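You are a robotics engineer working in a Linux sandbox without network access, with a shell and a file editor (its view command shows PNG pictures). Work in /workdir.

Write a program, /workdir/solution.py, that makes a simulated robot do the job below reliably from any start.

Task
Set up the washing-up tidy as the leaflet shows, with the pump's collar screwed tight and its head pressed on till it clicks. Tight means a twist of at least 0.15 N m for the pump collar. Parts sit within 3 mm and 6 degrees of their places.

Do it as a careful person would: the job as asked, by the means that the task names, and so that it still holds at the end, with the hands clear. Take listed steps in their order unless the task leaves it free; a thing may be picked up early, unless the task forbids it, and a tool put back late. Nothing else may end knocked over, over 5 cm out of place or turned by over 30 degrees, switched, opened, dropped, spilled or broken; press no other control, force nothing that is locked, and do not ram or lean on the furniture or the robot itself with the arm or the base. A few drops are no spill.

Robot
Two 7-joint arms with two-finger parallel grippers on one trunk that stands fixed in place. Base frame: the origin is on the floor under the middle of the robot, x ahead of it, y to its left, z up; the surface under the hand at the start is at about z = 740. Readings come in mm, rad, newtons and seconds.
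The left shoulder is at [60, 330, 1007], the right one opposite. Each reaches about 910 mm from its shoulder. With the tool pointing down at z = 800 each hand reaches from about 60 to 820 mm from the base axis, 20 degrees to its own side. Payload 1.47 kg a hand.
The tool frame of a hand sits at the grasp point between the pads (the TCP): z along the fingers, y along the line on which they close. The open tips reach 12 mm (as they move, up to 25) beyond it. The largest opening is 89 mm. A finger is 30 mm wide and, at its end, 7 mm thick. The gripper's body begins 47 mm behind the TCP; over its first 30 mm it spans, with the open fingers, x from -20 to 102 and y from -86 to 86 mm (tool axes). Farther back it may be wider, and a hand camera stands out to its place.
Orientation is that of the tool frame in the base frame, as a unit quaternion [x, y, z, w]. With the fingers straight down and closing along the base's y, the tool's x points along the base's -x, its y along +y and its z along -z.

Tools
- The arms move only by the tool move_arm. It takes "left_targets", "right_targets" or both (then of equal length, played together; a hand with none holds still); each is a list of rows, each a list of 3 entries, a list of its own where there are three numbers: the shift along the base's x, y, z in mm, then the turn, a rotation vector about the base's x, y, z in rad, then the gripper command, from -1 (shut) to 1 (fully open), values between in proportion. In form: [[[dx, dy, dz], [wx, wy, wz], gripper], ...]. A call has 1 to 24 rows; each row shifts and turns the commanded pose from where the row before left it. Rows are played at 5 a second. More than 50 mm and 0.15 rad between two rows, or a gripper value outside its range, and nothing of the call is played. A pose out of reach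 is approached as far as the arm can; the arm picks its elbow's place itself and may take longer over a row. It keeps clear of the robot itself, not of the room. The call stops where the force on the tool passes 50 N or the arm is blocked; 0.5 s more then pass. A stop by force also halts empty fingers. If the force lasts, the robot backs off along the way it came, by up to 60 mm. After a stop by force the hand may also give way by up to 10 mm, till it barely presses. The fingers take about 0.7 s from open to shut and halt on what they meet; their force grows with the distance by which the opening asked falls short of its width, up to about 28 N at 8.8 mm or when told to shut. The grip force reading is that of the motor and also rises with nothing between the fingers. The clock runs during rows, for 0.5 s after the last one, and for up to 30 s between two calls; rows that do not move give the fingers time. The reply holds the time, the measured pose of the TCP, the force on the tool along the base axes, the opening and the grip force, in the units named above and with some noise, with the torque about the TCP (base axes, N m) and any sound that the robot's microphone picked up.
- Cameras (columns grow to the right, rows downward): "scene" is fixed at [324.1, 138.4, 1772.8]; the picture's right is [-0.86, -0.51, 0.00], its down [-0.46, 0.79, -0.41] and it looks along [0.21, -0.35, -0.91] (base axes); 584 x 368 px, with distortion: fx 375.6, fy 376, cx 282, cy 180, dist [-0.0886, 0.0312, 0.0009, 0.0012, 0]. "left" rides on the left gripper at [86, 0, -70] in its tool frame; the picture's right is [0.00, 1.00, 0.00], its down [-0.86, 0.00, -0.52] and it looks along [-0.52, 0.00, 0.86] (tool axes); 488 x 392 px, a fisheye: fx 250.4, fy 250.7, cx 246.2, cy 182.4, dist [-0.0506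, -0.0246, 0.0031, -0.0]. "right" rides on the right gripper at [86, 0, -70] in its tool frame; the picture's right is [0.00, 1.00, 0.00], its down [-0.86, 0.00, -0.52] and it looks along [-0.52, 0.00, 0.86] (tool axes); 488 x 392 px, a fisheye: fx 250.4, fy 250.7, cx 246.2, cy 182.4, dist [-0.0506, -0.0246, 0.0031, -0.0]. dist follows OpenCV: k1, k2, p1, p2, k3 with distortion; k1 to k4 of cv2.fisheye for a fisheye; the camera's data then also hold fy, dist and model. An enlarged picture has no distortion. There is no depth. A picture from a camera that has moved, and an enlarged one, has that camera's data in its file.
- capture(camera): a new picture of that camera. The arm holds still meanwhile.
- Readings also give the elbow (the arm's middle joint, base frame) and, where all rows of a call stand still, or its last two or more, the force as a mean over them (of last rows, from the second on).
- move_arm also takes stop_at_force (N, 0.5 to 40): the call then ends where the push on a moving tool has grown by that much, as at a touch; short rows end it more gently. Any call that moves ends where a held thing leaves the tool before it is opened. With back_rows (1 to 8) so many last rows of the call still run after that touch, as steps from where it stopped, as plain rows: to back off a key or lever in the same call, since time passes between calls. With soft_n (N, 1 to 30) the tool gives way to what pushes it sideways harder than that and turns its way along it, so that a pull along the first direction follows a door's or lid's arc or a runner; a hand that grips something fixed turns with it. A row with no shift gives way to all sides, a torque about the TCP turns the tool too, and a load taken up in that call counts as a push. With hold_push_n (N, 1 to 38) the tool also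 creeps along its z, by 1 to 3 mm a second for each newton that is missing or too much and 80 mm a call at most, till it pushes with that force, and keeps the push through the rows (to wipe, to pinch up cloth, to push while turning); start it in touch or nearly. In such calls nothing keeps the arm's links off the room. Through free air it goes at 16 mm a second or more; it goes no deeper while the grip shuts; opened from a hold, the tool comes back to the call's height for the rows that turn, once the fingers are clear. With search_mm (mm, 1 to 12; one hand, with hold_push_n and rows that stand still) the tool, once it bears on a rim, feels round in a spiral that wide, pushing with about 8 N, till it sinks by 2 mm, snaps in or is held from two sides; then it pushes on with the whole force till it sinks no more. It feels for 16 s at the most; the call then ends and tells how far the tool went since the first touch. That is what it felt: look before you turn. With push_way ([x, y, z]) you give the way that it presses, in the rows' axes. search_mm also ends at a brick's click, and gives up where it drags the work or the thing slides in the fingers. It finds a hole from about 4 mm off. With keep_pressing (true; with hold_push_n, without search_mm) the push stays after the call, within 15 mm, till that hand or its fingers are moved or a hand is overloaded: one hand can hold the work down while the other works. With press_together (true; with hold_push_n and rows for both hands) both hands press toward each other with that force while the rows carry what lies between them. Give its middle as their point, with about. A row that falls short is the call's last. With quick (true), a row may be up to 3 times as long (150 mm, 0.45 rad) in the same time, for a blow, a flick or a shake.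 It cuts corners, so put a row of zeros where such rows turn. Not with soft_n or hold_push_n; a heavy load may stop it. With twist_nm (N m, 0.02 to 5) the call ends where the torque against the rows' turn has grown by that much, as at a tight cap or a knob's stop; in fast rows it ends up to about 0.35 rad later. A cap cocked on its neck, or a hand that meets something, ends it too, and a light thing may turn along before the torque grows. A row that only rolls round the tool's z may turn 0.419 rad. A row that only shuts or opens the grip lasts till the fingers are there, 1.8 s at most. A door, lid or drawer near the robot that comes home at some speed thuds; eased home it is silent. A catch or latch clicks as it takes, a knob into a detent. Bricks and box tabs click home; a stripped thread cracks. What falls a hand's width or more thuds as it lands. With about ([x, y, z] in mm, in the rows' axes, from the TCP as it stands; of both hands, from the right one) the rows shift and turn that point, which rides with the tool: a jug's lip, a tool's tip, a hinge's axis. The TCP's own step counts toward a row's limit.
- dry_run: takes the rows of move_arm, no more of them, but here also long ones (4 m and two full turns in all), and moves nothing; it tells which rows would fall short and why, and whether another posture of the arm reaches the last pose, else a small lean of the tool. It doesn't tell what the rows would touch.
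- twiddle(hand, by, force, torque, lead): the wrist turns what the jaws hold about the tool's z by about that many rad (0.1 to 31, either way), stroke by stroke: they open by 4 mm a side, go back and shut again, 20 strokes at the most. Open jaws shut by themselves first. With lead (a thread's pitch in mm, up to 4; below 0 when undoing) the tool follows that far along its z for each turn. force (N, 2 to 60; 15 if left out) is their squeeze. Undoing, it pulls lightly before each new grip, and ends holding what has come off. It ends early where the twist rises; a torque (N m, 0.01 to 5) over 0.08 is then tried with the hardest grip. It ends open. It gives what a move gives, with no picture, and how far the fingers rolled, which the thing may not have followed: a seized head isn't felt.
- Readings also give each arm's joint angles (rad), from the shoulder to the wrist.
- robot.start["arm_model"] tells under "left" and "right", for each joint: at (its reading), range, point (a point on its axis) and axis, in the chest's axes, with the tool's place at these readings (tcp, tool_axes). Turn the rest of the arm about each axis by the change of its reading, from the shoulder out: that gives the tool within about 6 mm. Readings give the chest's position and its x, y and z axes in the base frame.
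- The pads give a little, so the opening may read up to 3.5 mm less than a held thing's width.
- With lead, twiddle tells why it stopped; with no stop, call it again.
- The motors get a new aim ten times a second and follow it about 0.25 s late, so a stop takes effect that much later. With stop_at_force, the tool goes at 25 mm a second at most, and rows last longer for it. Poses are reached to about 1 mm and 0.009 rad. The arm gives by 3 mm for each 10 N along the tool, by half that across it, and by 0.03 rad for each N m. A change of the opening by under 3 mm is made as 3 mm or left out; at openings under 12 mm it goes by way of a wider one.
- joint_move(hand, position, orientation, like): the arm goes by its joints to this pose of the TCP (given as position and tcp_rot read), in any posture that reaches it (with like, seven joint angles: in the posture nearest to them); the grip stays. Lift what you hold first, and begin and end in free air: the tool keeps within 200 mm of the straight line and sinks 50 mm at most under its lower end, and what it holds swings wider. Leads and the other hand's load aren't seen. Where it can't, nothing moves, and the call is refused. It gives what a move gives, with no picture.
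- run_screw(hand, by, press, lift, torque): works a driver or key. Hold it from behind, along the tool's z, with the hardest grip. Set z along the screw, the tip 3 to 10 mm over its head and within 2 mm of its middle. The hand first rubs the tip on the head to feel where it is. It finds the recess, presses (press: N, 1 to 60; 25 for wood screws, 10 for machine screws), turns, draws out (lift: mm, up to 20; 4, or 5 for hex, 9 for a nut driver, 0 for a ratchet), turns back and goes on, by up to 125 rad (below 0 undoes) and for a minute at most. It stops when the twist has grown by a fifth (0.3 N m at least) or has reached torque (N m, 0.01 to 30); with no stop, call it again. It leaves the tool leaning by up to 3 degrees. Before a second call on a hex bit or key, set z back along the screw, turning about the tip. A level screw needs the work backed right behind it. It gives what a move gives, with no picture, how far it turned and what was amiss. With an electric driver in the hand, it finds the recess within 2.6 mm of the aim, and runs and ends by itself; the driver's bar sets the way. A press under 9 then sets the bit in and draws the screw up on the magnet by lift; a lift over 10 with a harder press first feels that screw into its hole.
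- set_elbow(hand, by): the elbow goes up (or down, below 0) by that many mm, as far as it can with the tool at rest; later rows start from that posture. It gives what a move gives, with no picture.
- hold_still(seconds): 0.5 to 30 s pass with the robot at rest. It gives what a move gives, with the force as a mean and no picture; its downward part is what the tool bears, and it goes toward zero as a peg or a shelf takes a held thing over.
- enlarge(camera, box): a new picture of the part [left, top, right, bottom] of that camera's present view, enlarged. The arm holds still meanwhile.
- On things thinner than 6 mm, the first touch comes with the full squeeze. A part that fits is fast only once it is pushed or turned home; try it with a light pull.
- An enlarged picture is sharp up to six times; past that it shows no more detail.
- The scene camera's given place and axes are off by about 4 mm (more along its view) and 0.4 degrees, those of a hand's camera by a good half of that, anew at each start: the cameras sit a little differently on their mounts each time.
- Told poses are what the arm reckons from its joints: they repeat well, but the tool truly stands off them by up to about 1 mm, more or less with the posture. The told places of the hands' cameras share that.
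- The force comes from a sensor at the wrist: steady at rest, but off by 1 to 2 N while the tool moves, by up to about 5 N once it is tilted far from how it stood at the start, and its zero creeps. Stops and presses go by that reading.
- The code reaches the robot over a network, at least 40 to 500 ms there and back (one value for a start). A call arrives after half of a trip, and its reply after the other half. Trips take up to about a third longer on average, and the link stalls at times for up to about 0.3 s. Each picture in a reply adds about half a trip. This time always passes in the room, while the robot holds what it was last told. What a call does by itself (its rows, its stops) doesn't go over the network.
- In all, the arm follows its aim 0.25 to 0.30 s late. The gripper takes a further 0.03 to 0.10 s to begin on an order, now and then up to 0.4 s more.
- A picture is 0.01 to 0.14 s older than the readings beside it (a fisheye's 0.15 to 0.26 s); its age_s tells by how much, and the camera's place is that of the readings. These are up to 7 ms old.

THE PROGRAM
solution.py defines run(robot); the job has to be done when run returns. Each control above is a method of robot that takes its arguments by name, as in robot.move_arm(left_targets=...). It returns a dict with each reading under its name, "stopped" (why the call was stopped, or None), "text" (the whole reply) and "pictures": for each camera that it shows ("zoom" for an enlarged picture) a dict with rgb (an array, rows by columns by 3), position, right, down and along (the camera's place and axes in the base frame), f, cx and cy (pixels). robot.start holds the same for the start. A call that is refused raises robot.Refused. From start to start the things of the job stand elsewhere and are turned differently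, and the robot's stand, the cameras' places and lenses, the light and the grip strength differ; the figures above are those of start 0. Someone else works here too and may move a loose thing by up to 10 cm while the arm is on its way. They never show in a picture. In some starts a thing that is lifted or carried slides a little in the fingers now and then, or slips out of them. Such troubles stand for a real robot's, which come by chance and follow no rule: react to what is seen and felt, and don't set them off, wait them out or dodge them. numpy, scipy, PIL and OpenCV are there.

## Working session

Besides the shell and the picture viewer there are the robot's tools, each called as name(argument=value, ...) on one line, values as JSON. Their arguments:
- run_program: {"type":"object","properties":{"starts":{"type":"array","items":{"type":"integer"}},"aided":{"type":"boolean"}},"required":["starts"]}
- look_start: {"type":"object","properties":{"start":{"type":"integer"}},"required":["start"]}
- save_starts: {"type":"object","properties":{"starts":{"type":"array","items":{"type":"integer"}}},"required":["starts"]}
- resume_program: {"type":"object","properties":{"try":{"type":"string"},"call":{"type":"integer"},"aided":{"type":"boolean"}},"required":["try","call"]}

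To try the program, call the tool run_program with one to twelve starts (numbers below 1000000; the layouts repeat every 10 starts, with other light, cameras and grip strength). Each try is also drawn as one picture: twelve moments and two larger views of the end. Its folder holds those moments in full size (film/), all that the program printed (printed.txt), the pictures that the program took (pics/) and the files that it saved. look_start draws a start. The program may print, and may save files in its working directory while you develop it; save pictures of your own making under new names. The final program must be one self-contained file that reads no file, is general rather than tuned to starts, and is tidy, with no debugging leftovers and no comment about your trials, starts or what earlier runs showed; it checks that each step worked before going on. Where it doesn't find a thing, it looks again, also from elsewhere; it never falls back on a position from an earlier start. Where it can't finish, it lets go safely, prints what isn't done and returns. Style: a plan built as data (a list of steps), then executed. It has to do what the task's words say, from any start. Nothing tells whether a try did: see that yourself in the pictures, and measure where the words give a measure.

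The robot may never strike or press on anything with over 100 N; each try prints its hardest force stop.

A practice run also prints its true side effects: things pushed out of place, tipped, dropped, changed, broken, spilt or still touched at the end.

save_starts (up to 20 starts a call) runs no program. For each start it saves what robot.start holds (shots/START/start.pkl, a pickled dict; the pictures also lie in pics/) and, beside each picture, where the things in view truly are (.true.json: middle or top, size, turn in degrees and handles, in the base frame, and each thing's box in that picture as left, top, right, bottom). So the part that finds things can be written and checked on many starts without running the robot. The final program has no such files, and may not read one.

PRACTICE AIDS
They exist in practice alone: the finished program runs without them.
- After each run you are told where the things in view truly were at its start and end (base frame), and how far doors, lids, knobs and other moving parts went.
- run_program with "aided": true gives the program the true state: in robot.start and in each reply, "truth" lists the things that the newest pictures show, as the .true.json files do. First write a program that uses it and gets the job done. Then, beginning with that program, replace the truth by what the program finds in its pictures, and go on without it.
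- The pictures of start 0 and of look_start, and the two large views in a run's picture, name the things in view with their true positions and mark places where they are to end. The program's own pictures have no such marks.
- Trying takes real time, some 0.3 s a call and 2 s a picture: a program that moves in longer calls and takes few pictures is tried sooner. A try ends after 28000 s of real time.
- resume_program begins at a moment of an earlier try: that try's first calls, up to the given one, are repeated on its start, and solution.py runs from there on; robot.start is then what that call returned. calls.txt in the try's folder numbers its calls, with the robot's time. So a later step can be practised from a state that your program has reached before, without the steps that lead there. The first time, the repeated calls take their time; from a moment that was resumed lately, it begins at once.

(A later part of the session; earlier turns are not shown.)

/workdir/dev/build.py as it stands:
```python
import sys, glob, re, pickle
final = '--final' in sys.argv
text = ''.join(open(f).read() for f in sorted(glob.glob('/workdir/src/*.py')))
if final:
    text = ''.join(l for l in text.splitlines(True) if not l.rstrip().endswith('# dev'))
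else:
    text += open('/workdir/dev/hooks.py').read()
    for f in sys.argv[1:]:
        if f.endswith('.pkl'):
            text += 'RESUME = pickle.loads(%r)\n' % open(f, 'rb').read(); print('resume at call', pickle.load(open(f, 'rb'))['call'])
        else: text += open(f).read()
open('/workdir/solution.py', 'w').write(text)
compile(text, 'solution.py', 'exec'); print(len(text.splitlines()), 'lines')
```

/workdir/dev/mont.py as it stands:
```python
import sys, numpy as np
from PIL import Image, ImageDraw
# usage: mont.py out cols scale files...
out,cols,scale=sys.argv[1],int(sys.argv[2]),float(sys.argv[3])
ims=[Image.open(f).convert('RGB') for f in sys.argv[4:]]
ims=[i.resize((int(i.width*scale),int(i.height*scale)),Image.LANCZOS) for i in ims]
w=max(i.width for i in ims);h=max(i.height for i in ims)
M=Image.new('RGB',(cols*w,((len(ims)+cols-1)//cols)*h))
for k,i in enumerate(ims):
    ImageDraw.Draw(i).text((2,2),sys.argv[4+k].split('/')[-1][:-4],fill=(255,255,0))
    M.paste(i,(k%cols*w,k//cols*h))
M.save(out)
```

```bash
cd /workdir; for r in 102 103 108; do echo $r; sed -n '/STEP 9/,$p' runs/036_start$r/log.txt | grep -E "STEP|seated|gripped|bears|final cloth|>>>" | cut -c1-120; done
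```

```text
102
STEP 9 stand the cloth rail in its holes call 336 t 676.2 cpu 117
   gripped 6.1 of 6.0 off [ 0.1 -0.3 -0.3] force [-0.8 -0.6 -0.2]
   bears at [ 0.6 -0.1  0.3  0.1 -0.2  0.1] force [-0.2 -0.1  0.6]
   seated miss [ 0.1  0.4  0.1  0.1 -2.  -0.2] True
STEP 10 set the cloth rail upright call 366 t 730.3 cpu 128
   seated miss [ 0.2  0.   0.1  0.1 -2.1 -0.1] True
   gripped 6.1 of 6.0 off [-0.2 -0.2  0.1] force [-0.5 -0.5 -0.1]
   seated miss [ 0.3 -0.4 -0.1  0.1  2.6  0. ] True
   seated miss [ 0.3 -0.7 -0.1  0.1  2.6 -0.1] True
   gripped 6.1 of 6.0 off [ 0.1 -0.2 -0.3] force [-0.5 -0.9  0.4]
   seated miss [ 0.2 -0.   0.1  0.1  2.2  0.2] True
   seated miss [ 0.1 -0.3  0.   0.1  2.3  0.2] True
   gripped 6.1 of 6.0 off [ 0.1  0.3 -0.2] force [-0.3 -0.4 -0.2]
   seated miss [ 0.2 -0.2  0.1  0.1  2.7  0. ] True
   seated miss [ 0.5 -0.5 -0.   0.1  2.6 -0.2] True
   gripped 6.1 of 6.0 off [0.1 0.3 0. ] force [-0.7 -0.2 -0.6]
   seated miss [ 1.  -0.2  0.1 -0.  -0.7 -0. ] True
>>> set the cloth rail upright: the cloth rail does not stay straight
STEP 11 check that all still sits call 425 t 812.4 cpu 138
   final cloth rail [-0.3 -0.1  0.2  0.2 -0.3 -0.9] True False
STEP 12 draw the hands back call 430 t 819.3 cpu 141
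>>> The washing-up tidy is set up.
103
STEP 9 stand the cloth rail in its holes call 353 t 799.1 cpu 123
   gripped 6.1 of 6.0 off [ 0.  -0.9 -0.3] force [-2.5 -0.3  0. ]
   bears at [ 0.   0.1  0.1 -0.2 -0.1 -0. ] force [0.5 0.2 0.5]
   seated miss [ 0.1  0.2 -0.4  0.1  2.7 -0.1] True
STEP 10 set the cloth rail upright call 393 t 879.0 cpu 137
   seated miss [ 0.4  0.1 -0.5  0.1  2.6 -0.1] True
   gripped 5.8 of 6.0 off [ 0.1  0.1 -1. ] force [ 0.1 -0.1  0.2]
   seated miss [-0.3 -0.  -0.5  0.1  4.  -0.1] True
   seated miss [-0.3  0.1 -0.5  0.1  4.  -0.1] True
   gripped 6.1 of 6.0 off [ 0.1 -0.4  0.2] force [0.1 0.1 0.2]
   seated miss [-0.   0.4 -0.3  0.1  2.6 -0.1] True
   seated miss [ 0.4  0.4 -0.4  0.1  2.5 -0.1] True
   gripped 6.1 of 6.0 off [-0.5 -0.4  0.3] force [0.1 0.1 0.2]
   seated miss [ 0.1  0.3 -0.3  0.1  0.  -0.1] True
STEP 11 check that all still sits call 435 t 945.5 cpu 143
   final cloth rail [-0.9  0.3  0.2  0.1 -0.1 -0.1] True False
STEP 12 draw the hands back call 441 t 954.8 cpu 146
>>> The washing-up tidy is set up.
108
STEP 9 stand the cloth rail in its holes call 385 t 722.8 cpu 138
   gripped 5.9 of 6.0 off [ 0.5 -0.6 -0.5] force [-0.2  0.5 -0.8]
   bears at [ 0.6  0.1  0.2 -0.3  0.2  0.1] force [ 0.1  0.3 -0.2]
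   seated miss [ 0.1  0.3 -0.5  0.  -2.7 -0. ] True
STEP 10 set the cloth rail upright call 414 t 769.3 cpu 148
   seated miss [ 0.5 -0.  -0.2 -0.  -3.2 -0.3] True
   gripped 5.9 of 6.0 off [-0.3 -0.1 -1.1] force [ 0.   0.5 -0.9]
   seated miss [-0.1 -0.1 -0.3 -0.1  2.5 -0. ] True
   seated miss [-0.5 -0.2 -0.3 -0.2  2.7  0. ] True
   gripped 5.9 of 6.0 off [ 0.7 -0.4  1. ] force [ 0.1 -0.1 -0.4]
   seated miss [ 0.1 -0.4 -0.8 -0.1 -3.4 -0.1] True
   seated miss [ 0.5  0.  -0.1 -0.1 -3.3 -0.2] True
   gripped 5.9 of 6.0 off [-0.5  0.2  0. ] force [ 0.   0.3 -0.5]
   seated miss [-0.1 -0.5 -0.3 -0.1 -0.3 -0.2] True
STEP 11 check that all still sits call 458 t 826.4 cpu 158
   final cloth rail [-3.3  0.4 -0.4 -0.2  0.1 -0.3] True False
STEP 12 draw the hands back call 464 t 836.4 cpu 161
>>> The washing-up tidy is set up.
```

```bash
cd /workdir; python3 dev/build.py
```

```text
2276 lines
```

run_program(starts=[110,111,112,113,114,115,116,117,118,119])

```text
start 110: the program ran to its end; ended at 719 s after 383 calls; force stops 0; side effects: none; picture: runs/038_start110/film.png
truly, at the start (base frame, mm): sponge cradle middle [460.0, -304.0, 771.0], turned 124.0 degrees; brush dish middle [616.0, -305.0, 763.0], turned -90.0 degrees; palm brush middle [766.0, -261.0, 773.0], turned -93.0 degrees; square flask middle [546.0, 151.0, 810.0], turned -166.0 degrees; pump barrel middle [651.0, 95.0, 823.0], turned -90.0 degrees; cloth rail middle [704.0, -100.0, 823.0], turned -90.0 degrees; pump collar middle [803.0, -93.0, 749.0], turned -58.0 degrees; pump head middle [748.0, 75.0, 751.0], turned -24.0 degrees; tidy tray middle [561.0, -90.0, 762.0], turned -90.0 degrees; tidy parts board middle [586.0, -90.0, 767.0], turned -90.0 degrees
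truly, at the end (base frame, mm): sponge cradle middle [548.0, -90.0, 780.0], turned -90.0 degrees; brush dish middle [549.0, -172.0, 772.0], turned -159.0 degrees; palm brush middle [548.0, -172.0, 800.0], turned 3.0 degrees; square flask middle [561.0, -8.0, 819.0], turned 91.0 degrees; pump barrel middle [561.0, -9.0, 843.0], turned -32.0 degrees; cloth rail middle [598.0, -124.0, 828.0], turned 90.0 degrees; pump collar middle [561.0, -8.0, 876.0], turned 100.0 degrees; pump head middle [561.0, -26.0, 914.0], turned -90.0 degrees
The washing-up tidy is set up.

start 111: the program ran to its end; ended at 791 s after 392 calls; force stops 0; side effects: none; picture: runs/038_start111/film.png
truly, at the start (base frame, mm): sponge cradle middle [492.0, -235.0, 771.0], turned 97.0 degrees; brush dish middle [616.0, -205.0, 763.0], turned -90.0 degrees; palm brush middle [698.0, -176.0, 786.0], turned -84.0 degrees; square flask middle [585.0, 205.0, 810.0], turned -5.0 degrees; pump barrel middle [651.0, 195.0, 823.0], turned -90.0 degrees; cloth rail middle [704.0, 0.0, 823.0], turned -90.0 degrees; pump collar middle [742.0, 175.0, 749.0], turned 40.0 degrees; pump head middle [672.0, 29.0, 761.0], turned 88.0 degrees; tidy tray middle [561.0, 10.0, 762.0], turned -90.0 degrees; tidy parts board middle [586.0, 10.0, 767.0], turned -90.0 degrees
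truly, at the end (base frame, mm): sponge cradle middle [549.0, 10.0, 780.0], turned 90.0 degrees; brush dish middle [549.0, -71.0, 772.0], turned 115.0 degrees; palm brush middle [549.0, -72.0, 800.0], turned 126.0 degrees; square flask middle [561.0, 92.0, 819.0], turned 91.0 degrees; pump barrel middle [562.0, 92.0, 843.0], turned -135.0 degrees; cloth rail middle [598.0, -25.0, 828.0], turned -90.0 degrees; pump collar middle [561.0, 92.0, 876.0], turned 145.0 degrees; pump head middle [561.0, 74.0, 914.0], turned -91.0 degrees
The washing-up tidy is set up.

start 112: the program ran to its end; ended at 805 s after 413 calls; force stops 0; side effects: none; picture: runs/038_start112/film.png
truly, at the start (base frame, mm): sponge cradle middle [466.0, -341.0, 771.0], turned -111.0 degrees; brush dish middle [601.0, -260.0, 763.0], turned 168.0 degrees; palm brush middle [768.0, -261.0, 779.0], turned -13.0 degrees; square flask middle [561.0, 264.0, 766.0], turned -159.0 degrees; pump barrel middle [651.0, 95.0, 823.0], turned -90.0 degrees; cloth rail middle [704.0, -100.0, 823.0], turned -90.0 degrees; pump collar middle [688.0, -201.0, 759.0], turned 108.0 degrees; pump head middle [666.0, -62.0, 761.0], turned -90.0 degrees; tidy tray middle [561.0, -90.0, 762.0], turned -90.0 degrees; tidy parts board middle [586.0, -90.0, 767.0], turned -90.0 degrees
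truly, at the end (base frame, mm): sponge cradle middle [549.0, -89.0, 780.0], turned -90.0 degrees; brush dish middle [549.0, -172.0, 772.0], turned -12.0 degrees; palm brush middle [549.0, -172.0, 800.0], turned 140.0 degrees; square flask middle [561.0, -8.0, 819.0], turned 1.0 degrees; pump barrel middle [561.0, -7.0, 843.0], turned 164.0 degrees; cloth rail middle [598.0, -125.0, 828.0], turned 90.0 degrees; pump collar middle [561.0, -8.0, 876.0], turned -134.0 degrees; pump head middle [561.0, -25.0, 914.0], turned -90.0 degrees
press the pump head on till it clicks: the fingers missed the pump head
The washing-up tidy is set up.

start 113: the program ran to its end; ended at 726 s after 369 calls; force stops 0; side effects: none; picture: runs/038_start113/film.png
truly, at the start (base frame, mm): sponge cradle middle [427.0, -84.0, 766.0], turned -132.0 degrees; brush dish middle [643.0, -241.0, 763.0], turned 75.0 degrees; palm brush middle [716.0, -176.0, 786.0], turned -117.0 degrees; square flask middle [541.0, 160.0, 810.0], turned -84.0 degrees; pump barrel middle [651.0, 145.0, 823.0], turned -90.0 degrees; cloth rail middle [704.0, -50.0, 823.0], turned -90.0 degrees; pump collar middle [709.0, 119.0, 759.0], turned 129.0 degrees; pump head middle [793.0, 23.0, 751.0], turned -173.0 degrees; tidy tray middle [561.0, -40.0, 762.0], turned -90.0 degrees; tidy parts board middle [586.0, -40.0, 767.0], turned -90.0 degrees
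truly, at the end (base frame, mm): sponge cradle middle [548.0, -40.0, 780.0], turned 90.0 degrees; brush dish middle [548.0, -121.0, 772.0], turned -25.0 degrees; palm brush middle [549.0, -121.0, 800.0], turned -150.0 degrees; square flask middle [561.0, 42.0, 819.0], turned 91.0 degrees; pump barrel middle [562.0, 42.0, 843.0], turned -149.0 degrees; cloth rail middle [600.0, -75.0, 828.0], turned 90.0 degrees; pump collar middle [561.0, 42.0, 876.0], turned -8.0 degrees; pump head middle [562.0, 25.0, 914.0], turned -90.0 degrees
The washing-up tidy is set up.

start 114: the program ran to its end; ended at 697 s after 383 calls; force stops 0; side effects: none; picture: runs/038_start114/film.png
truly, at the start (base frame, mm): sponge cradle middle [538.0, -250.0, 771.0], turned -18.0 degrees; brush dish middle [773.0, 35.0, 753.0], turned 82.0 degrees; palm brush middle [645.0, -180.0, 786.0], turned -32.0 degrees; square flask middle [575.0, 270.0, 810.0], turned -65.0 degrees; pump barrel middle [651.0, 195.0, 823.0], turned -90.0 degrees; cloth rail middle [704.0, 0.0, 823.0], turned -90.0 degrees; pump collar middle [736.0, 138.0, 754.0], turned -104.0 degrees; pump head middle [657.0, 104.0, 761.0], turned -4.0 degrees; tidy tray middle [561.0, 10.0, 762.0], turned -90.0 degrees; tidy parts board middle [586.0, 10.0, 767.0], turned -90.0 degrees
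truly, at the end (base frame, mm): sponge cradle middle [549.0, 11.0, 780.0], turned 90.0 degrees; brush dish middle [549.0, -72.0, 772.0], turned 57.0 degrees; palm brush middle [548.0, -72.0, 800.0], turned -60.0 degrees; square flask middle [561.0, 92.0, 819.0], turned 1.0 degrees; pump barrel middle [561.0, 92.0, 843.0], turned -11.0 degrees; cloth rail middle [598.0, -25.0, 828.0], turned -90.0 degrees; pump collar middle [561.0, 92.0, 876.0], turned -175.0 degrees; pump head middle [561.0, 74.0, 914.0], turned -91.0 degrees
The washing-up tidy is set up.

start 115: the program ran to its end; ended at 775 s after 383 calls; force stops 0; side effects: none; picture: runs/038_start115/film.png
truly, at the start (base frame, mm): sponge cradle middle [481.0, -46.0, 767.0], turned -85.0 degrees; brush dish middle [666.0, -305.0, 763.0], turned -90.0 degrees; palm brush middle [745.0, -281.0, 786.0], turned -127.0 degrees; square flask middle [638.0, 88.0, 810.0], turned 23.0 degrees; pump barrel middle [701.0, 95.0, 823.0], turned -90.0 degrees; cloth rail middle [754.0, -100.0, 823.0], turned -90.0 degrees; pump collar middle [711.0, -160.0, 759.0], turned -88.0 degrees; pump head middle [876.0, -22.0, 751.0], turned -7.0 degrees; tidy tray middle [611.0, -90.0, 762.0], turned -90.0 degrees; tidy parts board middle [636.0, -90.0, 767.0], turned -90.0 degrees
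truly, at the end (base frame, mm): sponge cradle middle [598.0, -91.0, 780.0], turned -90.0 degrees; brush dish middle [599.0, -172.0, 772.0], turned 150.0 degrees; palm brush middle [598.0, -173.0, 800.0], turned 110.0 degrees; square flask middle [611.0, -9.0, 819.0], turned 90.0 degrees; pump barrel middle [612.0, -9.0, 843.0], turned -118.0 degrees; cloth rail middle [648.0, -125.0, 828.0], turned -90.0 degrees; pump collar middle [611.0, -9.0, 876.0], turned 104.0 degrees; pump head middle [612.0, -27.0, 913.0], turned -89.0 degrees
The washing-up tidy is set up.

start 116: the program ran to its end; ended at 759 s after 414 calls; force stops 0; side effects: none; picture: runs/038_start116/film.png
truly, at the start (base frame, mm): sponge cradle middle [479.0, -146.0, 771.0], turned -129.0 degrees; brush dish middle [616.0, -155.0, 763.0], turned -90.0 degrees; palm brush middle [689.0, -70.0, 786.0], turned -99.0 degrees; square flask middle [569.0, 290.0, 810.0], turned -85.0 degrees; pump barrel middle [651.0, 245.0, 823.0], turned -90.0 degrees; cloth rail middle [704.0, 50.0, 823.0], turned -90.0 degrees; pump collar middle [707.0, 265.0, 759.0], turned 93.0 degrees; pump head middle [789.0, 45.0, 751.0], turned 120.0 degrees; tidy tray middle [561.0, 60.0, 762.0], turned -90.0 degrees; tidy parts board middle [586.0, 60.0, 767.0], turned -90.0 degrees; red tape gun middle [390.0, 794.0, 769.0], turned 10.0 degrees
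truly, at the end (base frame, mm): sponge cradle middle [549.0, 59.0, 780.0], turned -90.0 degrees; brush dish middle [548.0, -22.0, 772.0], turned -179.0 degrees; palm brush middle [548.0, -22.0, 800.0], turned 148.0 degrees; square flask middle [561.0, 141.0, 819.0], turned 180.0 degrees; pump barrel middle [562.0, 141.0, 843.0], turned -46.0 degrees; cloth rail middle [596.0, 25.0, 828.0], turned 90.0 degrees; pump collar middle [561.0, 141.0, 876.0], turned 4.0 degrees; pump head middle [562.0, 124.0, 914.0], turned -90.0 degrees
The washing-up tidy is set up.

start 117: the program ran to its end; ended at 805 s after 406 calls; force stops 0; side effects: none; picture: runs/038_start117/film.png
truly, at the start (base frame, mm): sponge cradle middle [424.0, -158.0, 766.0], turned -159.0 degrees; brush dish middle [616.0, -255.0, 763.0], turned -90.0 degrees; palm brush middle [680.0, -238.0, 786.0], turned -85.0 degrees; square flask middle [625.0, 314.0, 766.0], turned 121.0 degrees; pump barrel middle [651.0, 145.0, 823.0], turned -90.0 degrees; cloth rail middle [704.0, -50.0, 823.0], turned -90.0 degrees; pump collar middle [789.0, 20.0, 749.0], turned -152.0 degrees; pump head middle [715.0, 156.0, 761.0], turned -70.0 degrees; tidy tray middle [561.0, -40.0, 762.0], turned -90.0 degrees; tidy parts board middle [586.0, -40.0, 767.0], turned -90.0 degrees
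truly, at the end (base frame, mm): sponge cradle middle [548.0, -40.0, 780.0], turned -89.0 degrees; brush dish middle [549.0, -122.0, 772.0], turned 33.0 degrees; palm brush middle [549.0, -122.0, 800.0], turned -71.0 degrees; square flask middle [561.0, 42.0, 819.0], turned 91.0 degrees; pump barrel middle [561.0, 41.0, 843.0], turned 136.0 degrees; cloth rail middle [600.0, -75.0, 828.0], turned 90.0 degrees; pump collar middle [561.0, 42.0, 876.0], turned 43.0 degrees; pump head middle [561.0, 24.0, 914.0], turned -90.0 degrees
set the sponge cradle into the middle pocket: the sponge cradle is not where it was
The washing-up tidy is set up.

start 118: the program ran to its end; ended at 861 s after 423 calls; force stops 0; side effects: none; picture: runs/038_start118/film.png
truly, at the start (base frame, mm): sponge cradle middle [489.0, -425.0, 766.0], turned -47.0 degrees; brush dish middle [718.0, -357.0, 763.0], turned 129.0 degrees; palm brush middle [765.0, -246.0, 778.0], turned -94.0 degrees; square flask middle [576.0, 22.0, 810.0], turned -85.0 degrees; pump barrel middle [651.0, 45.0, 823.0], turned -90.0 degrees; cloth rail middle [704.0, -150.0, 823.0], turned -90.0 degrees; pump collar middle [746.0, 65.0, 749.0], turned -171.0 degrees; pump head middle [663.0, -200.0, 761.0], turned 109.0 degrees; tidy tray middle [561.0, -140.0, 762.0], turned -90.0 degrees; tidy parts board middle [586.0, -140.0, 767.0], turned -90.0 degrees
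truly, at the end (base frame, mm): sponge cradle middle [548.0, -140.0, 780.0], turned -90.0 degrees; brush dish middle [549.0, -221.0, 772.0], turned 4.0 degrees; palm brush middle [549.0, -222.0, 800.0], turned 132.0 degrees; square flask middle [561.0, -58.0, 819.0], turned 91.0 degrees; pump barrel middle [562.0, -57.0, 843.0], turned -54.0 degrees; cloth rail middle [598.0, -174.0, 828.0], turned 90.0 degrees; pump collar middle [561.0, -58.0, 876.0], turned -52.0 degrees; pump head middle [561.0, -74.0, 914.0], turned -90.0 degrees; tidy tray middle [561.0, -140.0, 762.0], turned -90.0 degrees; red tape gun middle [390.0, 594.0, 769.0], turned 10.0 degrees
truly, parts that move: brown carton right wall turns from 90 (shut) to 0 (open) degrees: 2 at the start, 2 to 2 on the way, 2 at the end; brown carton right bottom flap turns from 90 (shut) to 0 (open) degrees: -0 at the start, -0 to -0 on the way, -0 at the end; brown carton right top flap turns from 90 (shut) to 0 (open) degrees: -0 at the start, -0 to -0 on the way, -0 at the end; brown carton back wall turns from 90 (shut) to 0 (open) degrees: 178 at the start, 178 to 178 on the way, 178 at the end
The washing-up tidy is set up.

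start 119: the program ran to its end; ended at 978 s after 442 calls; force stops 0; side effects: none; picture: runs/038_start119/film.png
truly, at the start (base frame, mm): sponge cradle middle [444.0, 2.0, 770.0], turned -113.0 degrees; brush dish middle [616.0, -205.0, 763.0], turned -90.0 degrees; palm brush middle [671.0, -140.0, 786.0], turned -90.0 degrees; square flask middle [629.0, 370.0, 766.0], turned 75.0 degrees; pump barrel middle [651.0, 195.0, 823.0], turned -90.0 degrees; cloth rail middle [704.0, 0.0, 823.0], turned -90.0 degrees; pump collar middle [709.0, 212.0, 759.0], turned -3.0 degrees; pump head middle [666.0, 37.0, 761.0], turned -90.0 degrees; tidy tray middle [561.0, 10.0, 762.0], turned -90.0 degrees; tidy parts board middle [586.0, 10.0, 767.0], turned -90.0 degrees
truly, at the end (base frame, mm): sponge cradle middle [548.0, 10.0, 780.0], turned 90.0 degrees; brush dish middle [549.0, -72.0, 772.0], turned 120.0 degrees; palm brush middle [548.0, -72.0, 800.0], turned -107.0 degrees; square flask middle [561.0, 92.0, 819.0], turned 91.0 degrees; pump barrel middle [561.0, 91.0, 843.0], turned -179.0 degrees; cloth rail middle [598.0, -25.0, 828.0], turned -90.0 degrees; pump collar middle [561.0, 92.0, 876.0], turned -6.0 degrees; pump head middle [562.0, 74.0, 914.0], turned -89.0 degrees
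stand the flask in the square pocket: the flask does not stay in line
The washing-up tidy is set up.
```

```bash
cd /workdir; for r in 110 111 112 113 114 115 116 117 118 119; do echo "$r: $(sed -n '/STEP 9/,$p' runs/038_start$r/log.txt | grep -E "seated|final cloth" | sed -E 's/ +seated miss//; s/ +final cloth rail/ F/; s/True|False//g' | awk '{gsub(/[\[\]]/," "); if ($1=="F") printf "F(%s,%s) ",$2,$6; else printf "(%s,%s) ",$1,$5}')"; done; grep -h -E "CRASH|BAD|>>>|refused|stopped in row.*(50|force on the tool passed)" runs/038_start*/log.txt | grep -v "set up" | cut -c1-200; sed -n '/STEP 4/,/STEP 5/p' runs/038_start119/log.txt | cut -c1-190
```

```text
110: (0.2,-0.3) F(-0.2,-0.3) 
111: (-0.2,0.) F(0.3,0.2) 
112: (-0.4,-2.) (0.3,-2.4) (-0.6,0.3) F(-0.8,0.2) 
113: (-0.1,-1.4) (-1.7,-0.6) F(-1.6,-1.) 
114: (0.2,-0.) F(-0.8,0.2) 
115: (-0.8,2.2) (-0.2,2.3) (0.6,-0.3) F(-1.2,0.2) 
116: (0.8,1.3) F(-0.6,1.6) (2.,0.7) 
117: (-3.8,-0.) F(-3.,-0.6) 
118: (0.,-0.1) F(-0.8,-0.3) (-1.4,-0.4) 
119: (-0.1,-0.) F(0.7,0.1) 
>>> press the pump head on till it clicks: the fingers missed the pump head
   refused joint_move it found no way there; nothing moved
   refused joint_move it found no way there; nothing moved
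   [14] BAD sponge cradle mid [ 422.8 -159.8  766.5] tilt 2.9 yaw 19.8 score 0.12 C 0.05 [0.18 0.06] share [0.89 0.99] moved 3.1 {t3 s0.12 C0.05 g-258 c0.37 | t134 s0.15 C0.09 g-109 c0.51 | t43 s0.11 
>>> set the sponge cradle into the middle pocket: the sponge cradle is not where it was
>>> stand the flask in the square pocket: the flask does not stay in line
STEP 4 stand the flask in the square pocket call 176 t 361.2 cpu 81
  move flask left cost 3.9 w 52 flaw 0.0 seat | tilt 45 az -105 cam -105 -> tilt 45 az -90 cam 90 at [561.  93. 759.] up [0. 0. 1.]
   [32] flask mid [628.5 373.5 765.9] tilt 90.0 yaw -46.3 score 0.73 C 0.74 [0.8  0.69] share [1. 1.] moved 3.6 {t90 s0.74 C0.71 g377 c0.98 | t90 s0.74 C0.71 g377 c0.98}
   gripped 52.6 of 52.0 off [ 0.3 -0.5  1.4] force [0.4 0.1 0.6]
   [33] flask mid [628.6 375.4 789.6] tilt 91.7 yaw -89.9 score 0.66 C 0.61 [0.66 0.68] share [0.86 0.95] moved 1.6 
  move flask left cost 2.3 w 52 flaw 0.0 seat | tilt 45 az -105 cam -105 -> tilt 47 az -89 cam 90 at [561.  93. 759.] up [0. 0. 1.]
   [34] flask mid [559.7 114.1 846.4] tilt 67.7 yaw -97.3 score 0.39 C 0.49 [0.55 0.26] share [0.88 0.94] moved 21.9 
   [35] tray mid [560.2  11.5 762.3] tilt 0.0 yaw -90.1 score 0.76 C 0.34 [0.82 0.89] share [0.27 0.05] moved 1.3 
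   miss [ -0.4 -76.  -64.3 -67.7  -0.7   2.9]
   ! call 200 t 420 move_arm 6 stopped in row 13 (left hand): the force on the tool changed by as much as was asked; the commanded pose now lies on the row's line, as far along as t  
   [36] flask mid [560.6  98.6 847.8] tilt 16.3 yaw -86.6 score 0.55 C 0.54 [0.6  0.51] share [0.96 0.91] moved 5.8 
   [37] tray mid [560.3  12.2 761. ] tilt 0.0 yaw -89.8 score 0.77 C 0.25 [0.9 0. ] share [0.17 0.  ] moved 1.5 
   miss [  0.7 -21.1 -32.2 -16.3  -0.7  -3.2]
   ! call 204 t 427 move_arm 6 stopped in row 2 (left hand): the force on the tool changed by as much as was asked; the commanded pose now lies on the row's line, as far along as th  
   [38] flask mid [560.4  99.  848.6] tilt 16.0 yaw -86.9 score 0.57 C 0.52 [0.6  0.56] share [0.94 0.92] moved 0.5 
   [39] tray mid [560.3  12.6 760.6] tilt 0.0 yaw -89.8 score 0.78 C 0.26 [0.92 0.  ] share [0.17 0.  ] moved 0.6 
   miss [  0.8 -20.8 -33.4 -16.   -0.7  -2.9]
   ! call 208 t 433 move_arm 6 stopped in row 2 (left hand): the force on the tool changed by as much as was asked; the commanded pose now lies on the row's line, as far along as th  
   [40] flask mid [560.7  99.7 849.2] tilt 15.7 yaw -86.8 score 0.57 C 0.54 [0.6  0.56] share [0.95 0.92] moved 0.2 
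   [41] tray mid [560.5  12.7 760.8] tilt 0.0 yaw -89.7 score 0.77 C 0.26 [0.91 0.  ] share [0.18 0.  ] moved 0.2 
   miss [  0.5 -21.2 -33.7 -15.7  -0.7  -2.9]
   ! call 212 t 440 move_arm 6 stopped in row 2 (left hand): the force on the tool changed by as much as was asked; the commanded pose now lies on the row's line, as far along as th  
>>> stand the flask in the square pocket: the flask does not stay in line
   ! call 218 t 456 move_arm 6 stopped in row 7 (left hand): the force on the tool changed by as much as was asked; the commanded pose now lies on the row's line, as far along as th  
   bears at [ 0.2 -0.2 17.3 -0.3 -0.2  0.1] force [ 1.  -0.2  0.3]
  seek flask [([606.0, 333.0, 771.0], 0.48), ([603.0, 336.0, 781.0], 0.34), ([596.0, 309.0, 789.0], 0.34)]
   [42] flask mid [607.  334.8 771.4] tilt 97.6 yaw -90.5 score 0.73 C 0.79 [0.87 0.61] share [1. 1.] moved -1.0 {t97 s0.67 C0.40 g355 c0.95 | t96 s0.71 C0.67 g381 c0.95 | t86 s0.52 C0.20 g2
  move flask left cost 4.6 w 52 flaw 0.0 seat | tilt 53 az -108 cam -114 -> tilt 45 az -90 cam 90 at [560.  95. 758.] up [0. 0. 1.]
   [43] flask mid [607.8 336.6 770.2] tilt 96.7 yaw -90.4 score 0.72 C 0.68 [0.77 0.69] share [1. 1.] moved 2.3 {t97 s0.75 C0.77 g363 c0.98 | t97 s0.75 C0.77 g362 c0.98 | t80 s0.44 C0.25 g18
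   gripped 51.8 of 52.0 off [-0.7  1.1 -0.2] force [0.5 0.  0.5]
   [44] flask mid [606.  336.6 795.2] tilt 97.1 yaw -92.3 score 0.74 C 0.75 [0.83 0.67] share [0.88 0.79] moved 1.6 
  move flask left cost 2.2 w 52 flaw 0.0 seat | tilt 52 az -108 cam -113 -> tilt 46 az -90 cam 90 at [560.  95. 758.] up [0. 0. 1.]
   [45] flask mid [558.7  93.8 842. ] tilt 0.6 yaw -89.9 score 0.59 C 0.44 [0.61 0.59] share [0.89 0.81] moved 1.6 
   [46] tray mid [560.6  11.2 762.4] tilt 0.0 yaw -89.9 score 0.72 C 0.22 [0.82 0.73] share [0.19 0.23] moved 2.2 
   miss [  2.2  -0.3 -22.7   0.3  -0.5  -0.1]
   bears at [-0.1  0.3  1.1 -0.1 -0.   0.1] force [0.  0.  0.8]
   [47] flask mid [561.   93.8 819.7] tilt 1.0 yaw -89.4 score 0.62 C 0.44 [0.65 0.61] share [0.82 0.8 ] moved 1.0 
   [48] tray mid [561.   11.2 761.9] tilt 0.1 yaw -89.8 score 0.72 C 0.32 [0.81 0.73] share [0.21 0.38] moved 0.6 
   seated miss [-0.5 -1.6 -0.9 -1.   0.2 -0.4] True
STEP 5 hang the pump barrel in the flask call 260 t 539.4 cpu 110
```

```bash
cd /workdir; sed -n '/STEP 7/,/STEP 8/p' runs/038_start112/log.txt | cut -c1-190 | grep -v -E "push|ease"
```

```text
STEP 7 press the pump head on till it clicks call 295 t 598.9 cpu 123
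  move pump head left cost 6.3 w 24 flaw 0.7 seat | tilt 22 az -60 cam 120 -> tilt 23 az -60 cam 120 at [561.  -5. 905.] up [0. 0. 1.]
   [56] pump head mid [666.  -61.2 762.3] tilt 0.1 yaw -90.0 score 0.76 C 0.66 [0.79 0.76] share [1.   0.97] moved 1.1 {t0 s0.77 C0.64 g193 c0.54 | t0 s0.77 C0.64 g193 c0.54 | t0 s0.76 C0.64
   ! call 305 t 622 move_arm 5 stopped in row 3 (left hand): the force on the tool changed by as much as was asked; the commanded pose now lies on the row's line, as far along as th  
   ! call 307 t 624 move_arm 5 stopped in row 3 (left hand): the force on the tool changed by as much as was asked; the commanded pose now lies on the row's line, as far along as th  
   gripped 34.6 of 23.5 off [-0.4  0.2 18.8] force [-1.4 -0.3 -0.8]
>>> press the pump head on till it clicks: the fingers missed the pump head
  seek pump head [([666.0, -59.0, 763.0], 0.49), ([539.0, 44.0, 778.0], 0.41), ([539.0, 47.0, 784.0], 0.36)]
   [57] pump head mid [666.  -60.1 762.1] tilt 0.2 yaw -90.0 score 0.73 C 0.66 [0.75 0.74] share [1. 1.] moved -1.0 {t0 s0.73 C0.65 g194 c0.58 | t0 s0.73 C0.65 g194 c0.58 | t0 s0.73 C0.65 g1
  move pump head right cost 7.7 w 24 flaw 0.7 seat | tilt 30 az 60 cam -120 -> tilt 30 az 60 cam -120 at [561.  -5. 905.] up [0. 0. 1.]
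   [58] pump head mid [666.2 -61.2 761.8] tilt 0.1 yaw -89.8 score 0.73 C 0.68 [0.79 0.71] share [0.86 1.  ] moved 1.2 {t0 s0.73 C0.67 g186 c0.54 | t0 s0.73 C0.67 g186 c0.54 | t0 s0.73 C0.67
   gripped 23.6 of 23.5 off [ 0.3 -0.1 -0.3] force [-0.6 -1.2  0.4]
   [59] pump head mid [664.7 -60.3 787.6] tilt 0.7 yaw -94.2 score 0.79 C 0.75 [0.78 0.83] share [0.65 0.83] moved 2.0 
  move pump head right cost 3.7 w 24 flaw 0.7 seat | tilt 30 az 61 cam -120 -> tilt 29 az 65 cam -116 at [561.  -5. 905.] up [0. 0. 1.]
   [60] pump head mid [561.2 -22.7 935.3] tilt 0.7 yaw -90.1 score 0.84 C 0.80 [0.88 0.85] share [0.67 0.86] moved 0.6 
   [61] pump barrel mid [561.2  -6.1 845.3] tilt 0.0 yaw 14.9 score 0.76 C 0.35 [0.84 0.77] share [0.27 0.3 ] moved 0.9 
   miss [ -0.1  -0.7 -19.5   0.3   0.6   0.2]
   ! call 348 t 696 move_arm 6 stopped in row 3 (right hand): the force on the tool changed by as much as was asked; the commanded pose now lies on the row's line, as far along as t  
   bears at [ 0.7 -0.3  7.9  0.5 -0.1 -0. ] force [-1.7 -1.4  2.2]
   ! call 354 t 704 move_arm   HEARD  snap
   [62] pump head mid [561.5 -23.3 915.2] tilt 0.4 yaw -90.3 score 0.86 C 0.82 [0.88 0.87] share [1. 1.] moved 1.0 
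   seated miss [-0.3 -0.2  0.5 -0.3 -0.2  0.3] True
STEP 8 point the spout at the cradle call 361 t 711.5 cpu 147
```

```bash
cd /workdir; for r in 113 116 117; do echo $r; sed -n '/STEP 9/,$p' runs/038_start$r/log.txt | grep -E "STEP|seated|gripped|bears|final cloth|>>>|rail mid|tray mid|miss|move " | cut -c1-150; done; n=$(sed -n '/STEP 9/,$p' runs/038_start117/log.txt | grep -E "rail mid|tray mid" | sed -E 's/ +\[([0-9]+)\].*/\1/' | tail -4); python3 dev/mont.py /tmp/m.png 2 0.7 $(for k in $n; do printf "runs/038_start117/fits/%03d.jpg " $k; done)
```

```text
113
STEP 9 stand the cloth rail in its holes call 321 t 639.3 cpu 135
  move cloth rail right cost 0.9 w 6 flaw 0.0 seat | tilt 7 az 89 cam -90 -> tilt 8 az -90 cam 90 at [597. -76. 759.] up [0. 0. 1.]
   [61] cloth rail mid [703.5 -50.2 823.7] tilt 0.2 yaw -90.2 score 0.77 C 0.72 [0.75 0.81] share [0.78 0.92] moved 0.6 {t0 s0.76 C0.68 g365 c0.79 | t
   gripped 6.1 of 6.0 off [-0.2  0.  -0.7] force [ 0.1  1.  -0.2]
   [62] cloth rail mid [703.9 -51.8 877.2] tilt 0.4 yaw 89.2 score 0.64 C 0.57 [0.68 0.61] share [0.8 0.7] moved 2.0 
  move cloth rail right cost 0.2 w 6 flaw 0.0 seat | tilt 8 az 90 cam -90 -> tilt 8 az -87 cam 91 at [597. -76. 759.] up [0. 0. 1.]
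   [63] cloth rail mid [596.2 -78.3 854.9] tilt 0.6 yaw -89.1 score 0.75 C 0.74 [0.84 0.69] share [0.86 0.74] moved 2.8 
   [64] tray mid [560.  -39.6 762.5] tilt 0.1 yaw -90.1 score 0.65 C 0.40 [0.79 0.63] share [0.21 0.42] moved 1.8 
   miss [  1.4   3.5 -26.1  -0.1  -0.6  -1. ]
   [65] cloth rail mid [597.2 -75.  852.6] tilt 0.2 yaw -90.1 score 0.74 C 0.68 [0.83 0.68] share [0.86 0.79] moved 0.3 
   [66] tray mid [559.8 -39.5 762.4] tilt 0.1 yaw -90.2 score 0.62 C 0.44 [0.67 0.63] share [0.25 0.43] moved 0.2 
   miss [ -0.7   0.5 -24.    0.1   0.2  -0.2]
   bears at [ 0.5  0.3 -0.2  0.  -0.3 -0.3] force [0.6 1.6 0.4]
   [67] cloth rail mid [598.6 -75.  828.3] tilt 1.4 yaw -90.3 score 0.79 C 0.75 [0.87 0.74] share [0.86 0.93] moved 1.1 
   [68] tray mid [559.9 -39.5 762.5] tilt 0.1 yaw -90.0 score 0.60 C 0.34 [0.66 0.6 ] share [0.28 0.41] moved 0.1 
   seated miss [-0.1  0.6  0.4  0.1 -1.4  0.3] True
STEP 10 set the cloth rail upright call 356 t 702.9 cpu 150
   [69] cloth rail mid [598.9 -75.  828.6] tilt 0.6 yaw -90.1 score 0.82 C 0.69 [0.85 0.81] share [0.87 0.96] moved 0.5 
   [70] tray mid [559.5 -39.2 762.8] tilt 0.1 yaw -90.1 score 0.59 C 0.34 [0.64 0.6 ] share [0.28 0.41] moved 0.6 
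   seated miss [-1.7  0.7  0.4 -0.  -0.6  0. ] True
STEP 11 check that all still sits call 361 t 707.9 cpu 152
   [71] cloth rail mid [599.4 -75.4 828.1] tilt 1.0 yaw -90.6 score 0.59 C 0.46 [0.6 0.6] share [0.83 0.85] moved 0.9 
   [77] tray mid [559.5 -40.  762. ] tilt 0.1 yaw -89.9 score 0.58 C 0.45 [0.58 0.62] share [0.6  0.46] moved 1.2 
   final cloth rail [-1.6  0.4  0.2 -0.  -1.   0.7] True False
STEP 12 draw the hands back call 367 t 716.5 cpu 156
>>> The washing-up tidy is set up.
116
STEP 9 stand the cloth rail in its holes call 369 t 680.1 cpu 150
  move cloth rail left cost 1.1 w 6 flaw 0.0 seat | tilt 8 az -92 cam 90 -> tilt 8 az 90 cam -90 at [598.  25. 758.] up [0. 0. 1.]
   [68] cloth rail mid [703.7  49.  823.1] tilt 0.2 yaw -89.9 score 0.77 C 0.65 [0.76 0.81] share [0.79 0.87] moved 1.1 {t0 s0.78 C0.63 g384 c0.84 | t
   gripped 6.0 of 6.0 off [-0.1 -0.4  0.5] force [0.  0.  0.2]
   [69] cloth rail mid [704.6  50.  877.7] tilt 0.5 yaw -89.7 score 0.71 C 0.62 [0.77 0.66] share [0.89 0.76] moved 1.5 
  move cloth rail left cost 0.3 w 6 flaw 0.0 seat | tilt 8 az -90 cam 90 -> tilt 8 az 87 cam -90 at [598.  25. 758.] up [0. 0. 1.]
   refused joint_move it found no way there; nothing moved
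   [70] cloth rail mid [598.4  24.2 853.9] tilt 0.2 yaw 89.7 score 0.76 C 0.74 [0.81 0.73] share [0.85 0.72] moved 0.6 
   [71] tray mid [560.8  59.5 761.4] tilt 0.1 yaw -89.8 score 0.63 C 0.52 [0.8  0.61] share [0.18 0.6 ] moved 0.4 
   miss [ -0.5   0.2 -26.2  -0.2   0.    0.5]
   bears at [ 0.4  0.2  0.1 -0.2 -0.2  0.2] force [0.6 0.1 0.1]
   [72] cloth rail mid [595.5  24.4 828. ] tilt 1.3 yaw 90.2 score 0.70 C 0.72 [0.82 0.61] share [0.84 0.94] moved 3.1 
   [73] tray mid [560.9  59.3 761.5] tilt 0.0 yaw -90.0 score 0.68 C 0.57 [0.83 0.66] share [0.21 0.61] moved 0.3 
   seated miss [ 0.8 -0.1 -0.2  0.   1.3 -0.1] True
STEP 10 set the cloth rail upright call 400 t 734.7 cpu 162
STEP 11 check that all still sits call 400 t 734.7 cpu 162
   [74] cloth rail mid [596.5  24.8 828.9] tilt 1.6 yaw 90.1 score 0.66 C 0.57 [0.74 0.6 ] share [0.93 0.93] moved 1.4 
   [80] tray mid [560.7  59.8 763. ] tilt 0.2 yaw -89.7 score 0.52 C 0.38 [0.48 0.59] share [0.59 0.48] moved 1.6 
   final cloth rail [-0.6  0.3  0.4  0.1  1.6  0.2] True False
   [81] cloth rail mid [595.2  25.1 828.1] tilt 0.7 yaw 90.1 score 0.69 C 0.68 [0.73 0.68] share [0.84 0.95] moved 1.5 
   [82] tray mid [561.1  59.5 761.6] tilt 0.1 yaw -89.9 score 0.62 C 0.55 [0.74 0.62] share [0.14 0.6 ] moved 1.4 
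   seated miss [ 2.  -0.5 -0.4  0.   0.7  0. ] True
STEP 12 draw the hands back call 411 t 751.9 cpu 168
>>> The washing-up tidy is set up.
117
STEP 9 stand the cloth rail in its holes call 369 t 728.4 cpu 147
  move cloth rail right cost 1.0 w 6 flaw 0.0 seat | tilt 8 az 90 cam 90 -> tilt 8 az -90 cam -90 at [599. -75. 759.] up [0. 0. 1.]
   [69] cloth rail mid [704.5 -48.5 824.5] tilt 0.3 yaw 90.3 score 0.73 C 0.59 [0.7  0.78] share [0.78 0.95] moved 2.1 {t0 s0.73 C0.59 g372 c0.83 | t0
   gripped 6.0 of 6.0 off [ 0.4 -0.2 -0.6] force [ 0.  -0.3 -0.2]
   [70] cloth rail mid [705.4 -49.1 879.3] tilt 0.3 yaw 90.5 score 0.65 C 0.56 [0.73 0.53] share [0.91 0.47] moved 0.6 
  move cloth rail right cost 0.2 w 6 flaw 0.0 seat | tilt 8 az 93 cam 90 -> tilt 8 az -88 cam -90 at [599. -75. 759.] up [0. 0. 1.]
   [71] cloth rail mid [600.2 -72.9 850.5] tilt 0.2 yaw -88.9 score 0.76 C 0.71 [0.81 0.71] share [0.92 0.47] moved 3.2 
   [72] tray mid [562.6 -40.  760.8] tilt 0.1 yaw -89.8 score 0.59 C 0.51 [0.59 0.63] share [0.31 0.5 ] moved 1.6 
   miss [ -0.3  -2.1 -23.5  -0.1  -0.2  -0.9]
   bears at [-0.1  0.8  0.4 -0.1  0.2 -0. ] force [ 0.1 -0.2  0.2]
   [73] cloth rail mid [603.8 -71.5 827.6] tilt 0.7 yaw -90.7 score 0.54 C 0.59 [0.68 0.43] share [0.9  0.96] moved 5.2 
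   [74] tray mid [562.9 -39.8 761.1] tilt 0.2 yaw -89.8 score 0.46 C 0.24 [0.53 0.44] share [0.33 0.52] moved 0.5 
   seated miss [-3.8 -3.9 -0.3 -0.7 -0.   0.9] True
STEP 10 set the cloth rail upright call 399 t 788.5 cpu 159
STEP 11 check that all still sits call 399 t 788.5 cpu 159
   [75] cloth rail mid [603.1 -73.5 829.3] tilt 0.7 yaw -90.2 score 0.53 C 0.48 [0.67 0.37] share [0.91 0.71] moved 2.7 
   [81] tray mid [562.2 -40.1 761.9] tilt 0.3 yaw -89.7 score 0.65 C 0.57 [0.63 0.7 ] share [0.43 0.64] moved 1.1 
   final cloth rail [-3.  -1.7 -1.  -0.3 -0.6  0.4] True False
STEP 12 draw the hands back call 404 t 795.5 cpu 163
>>> The washing-up tidy is set up.
```

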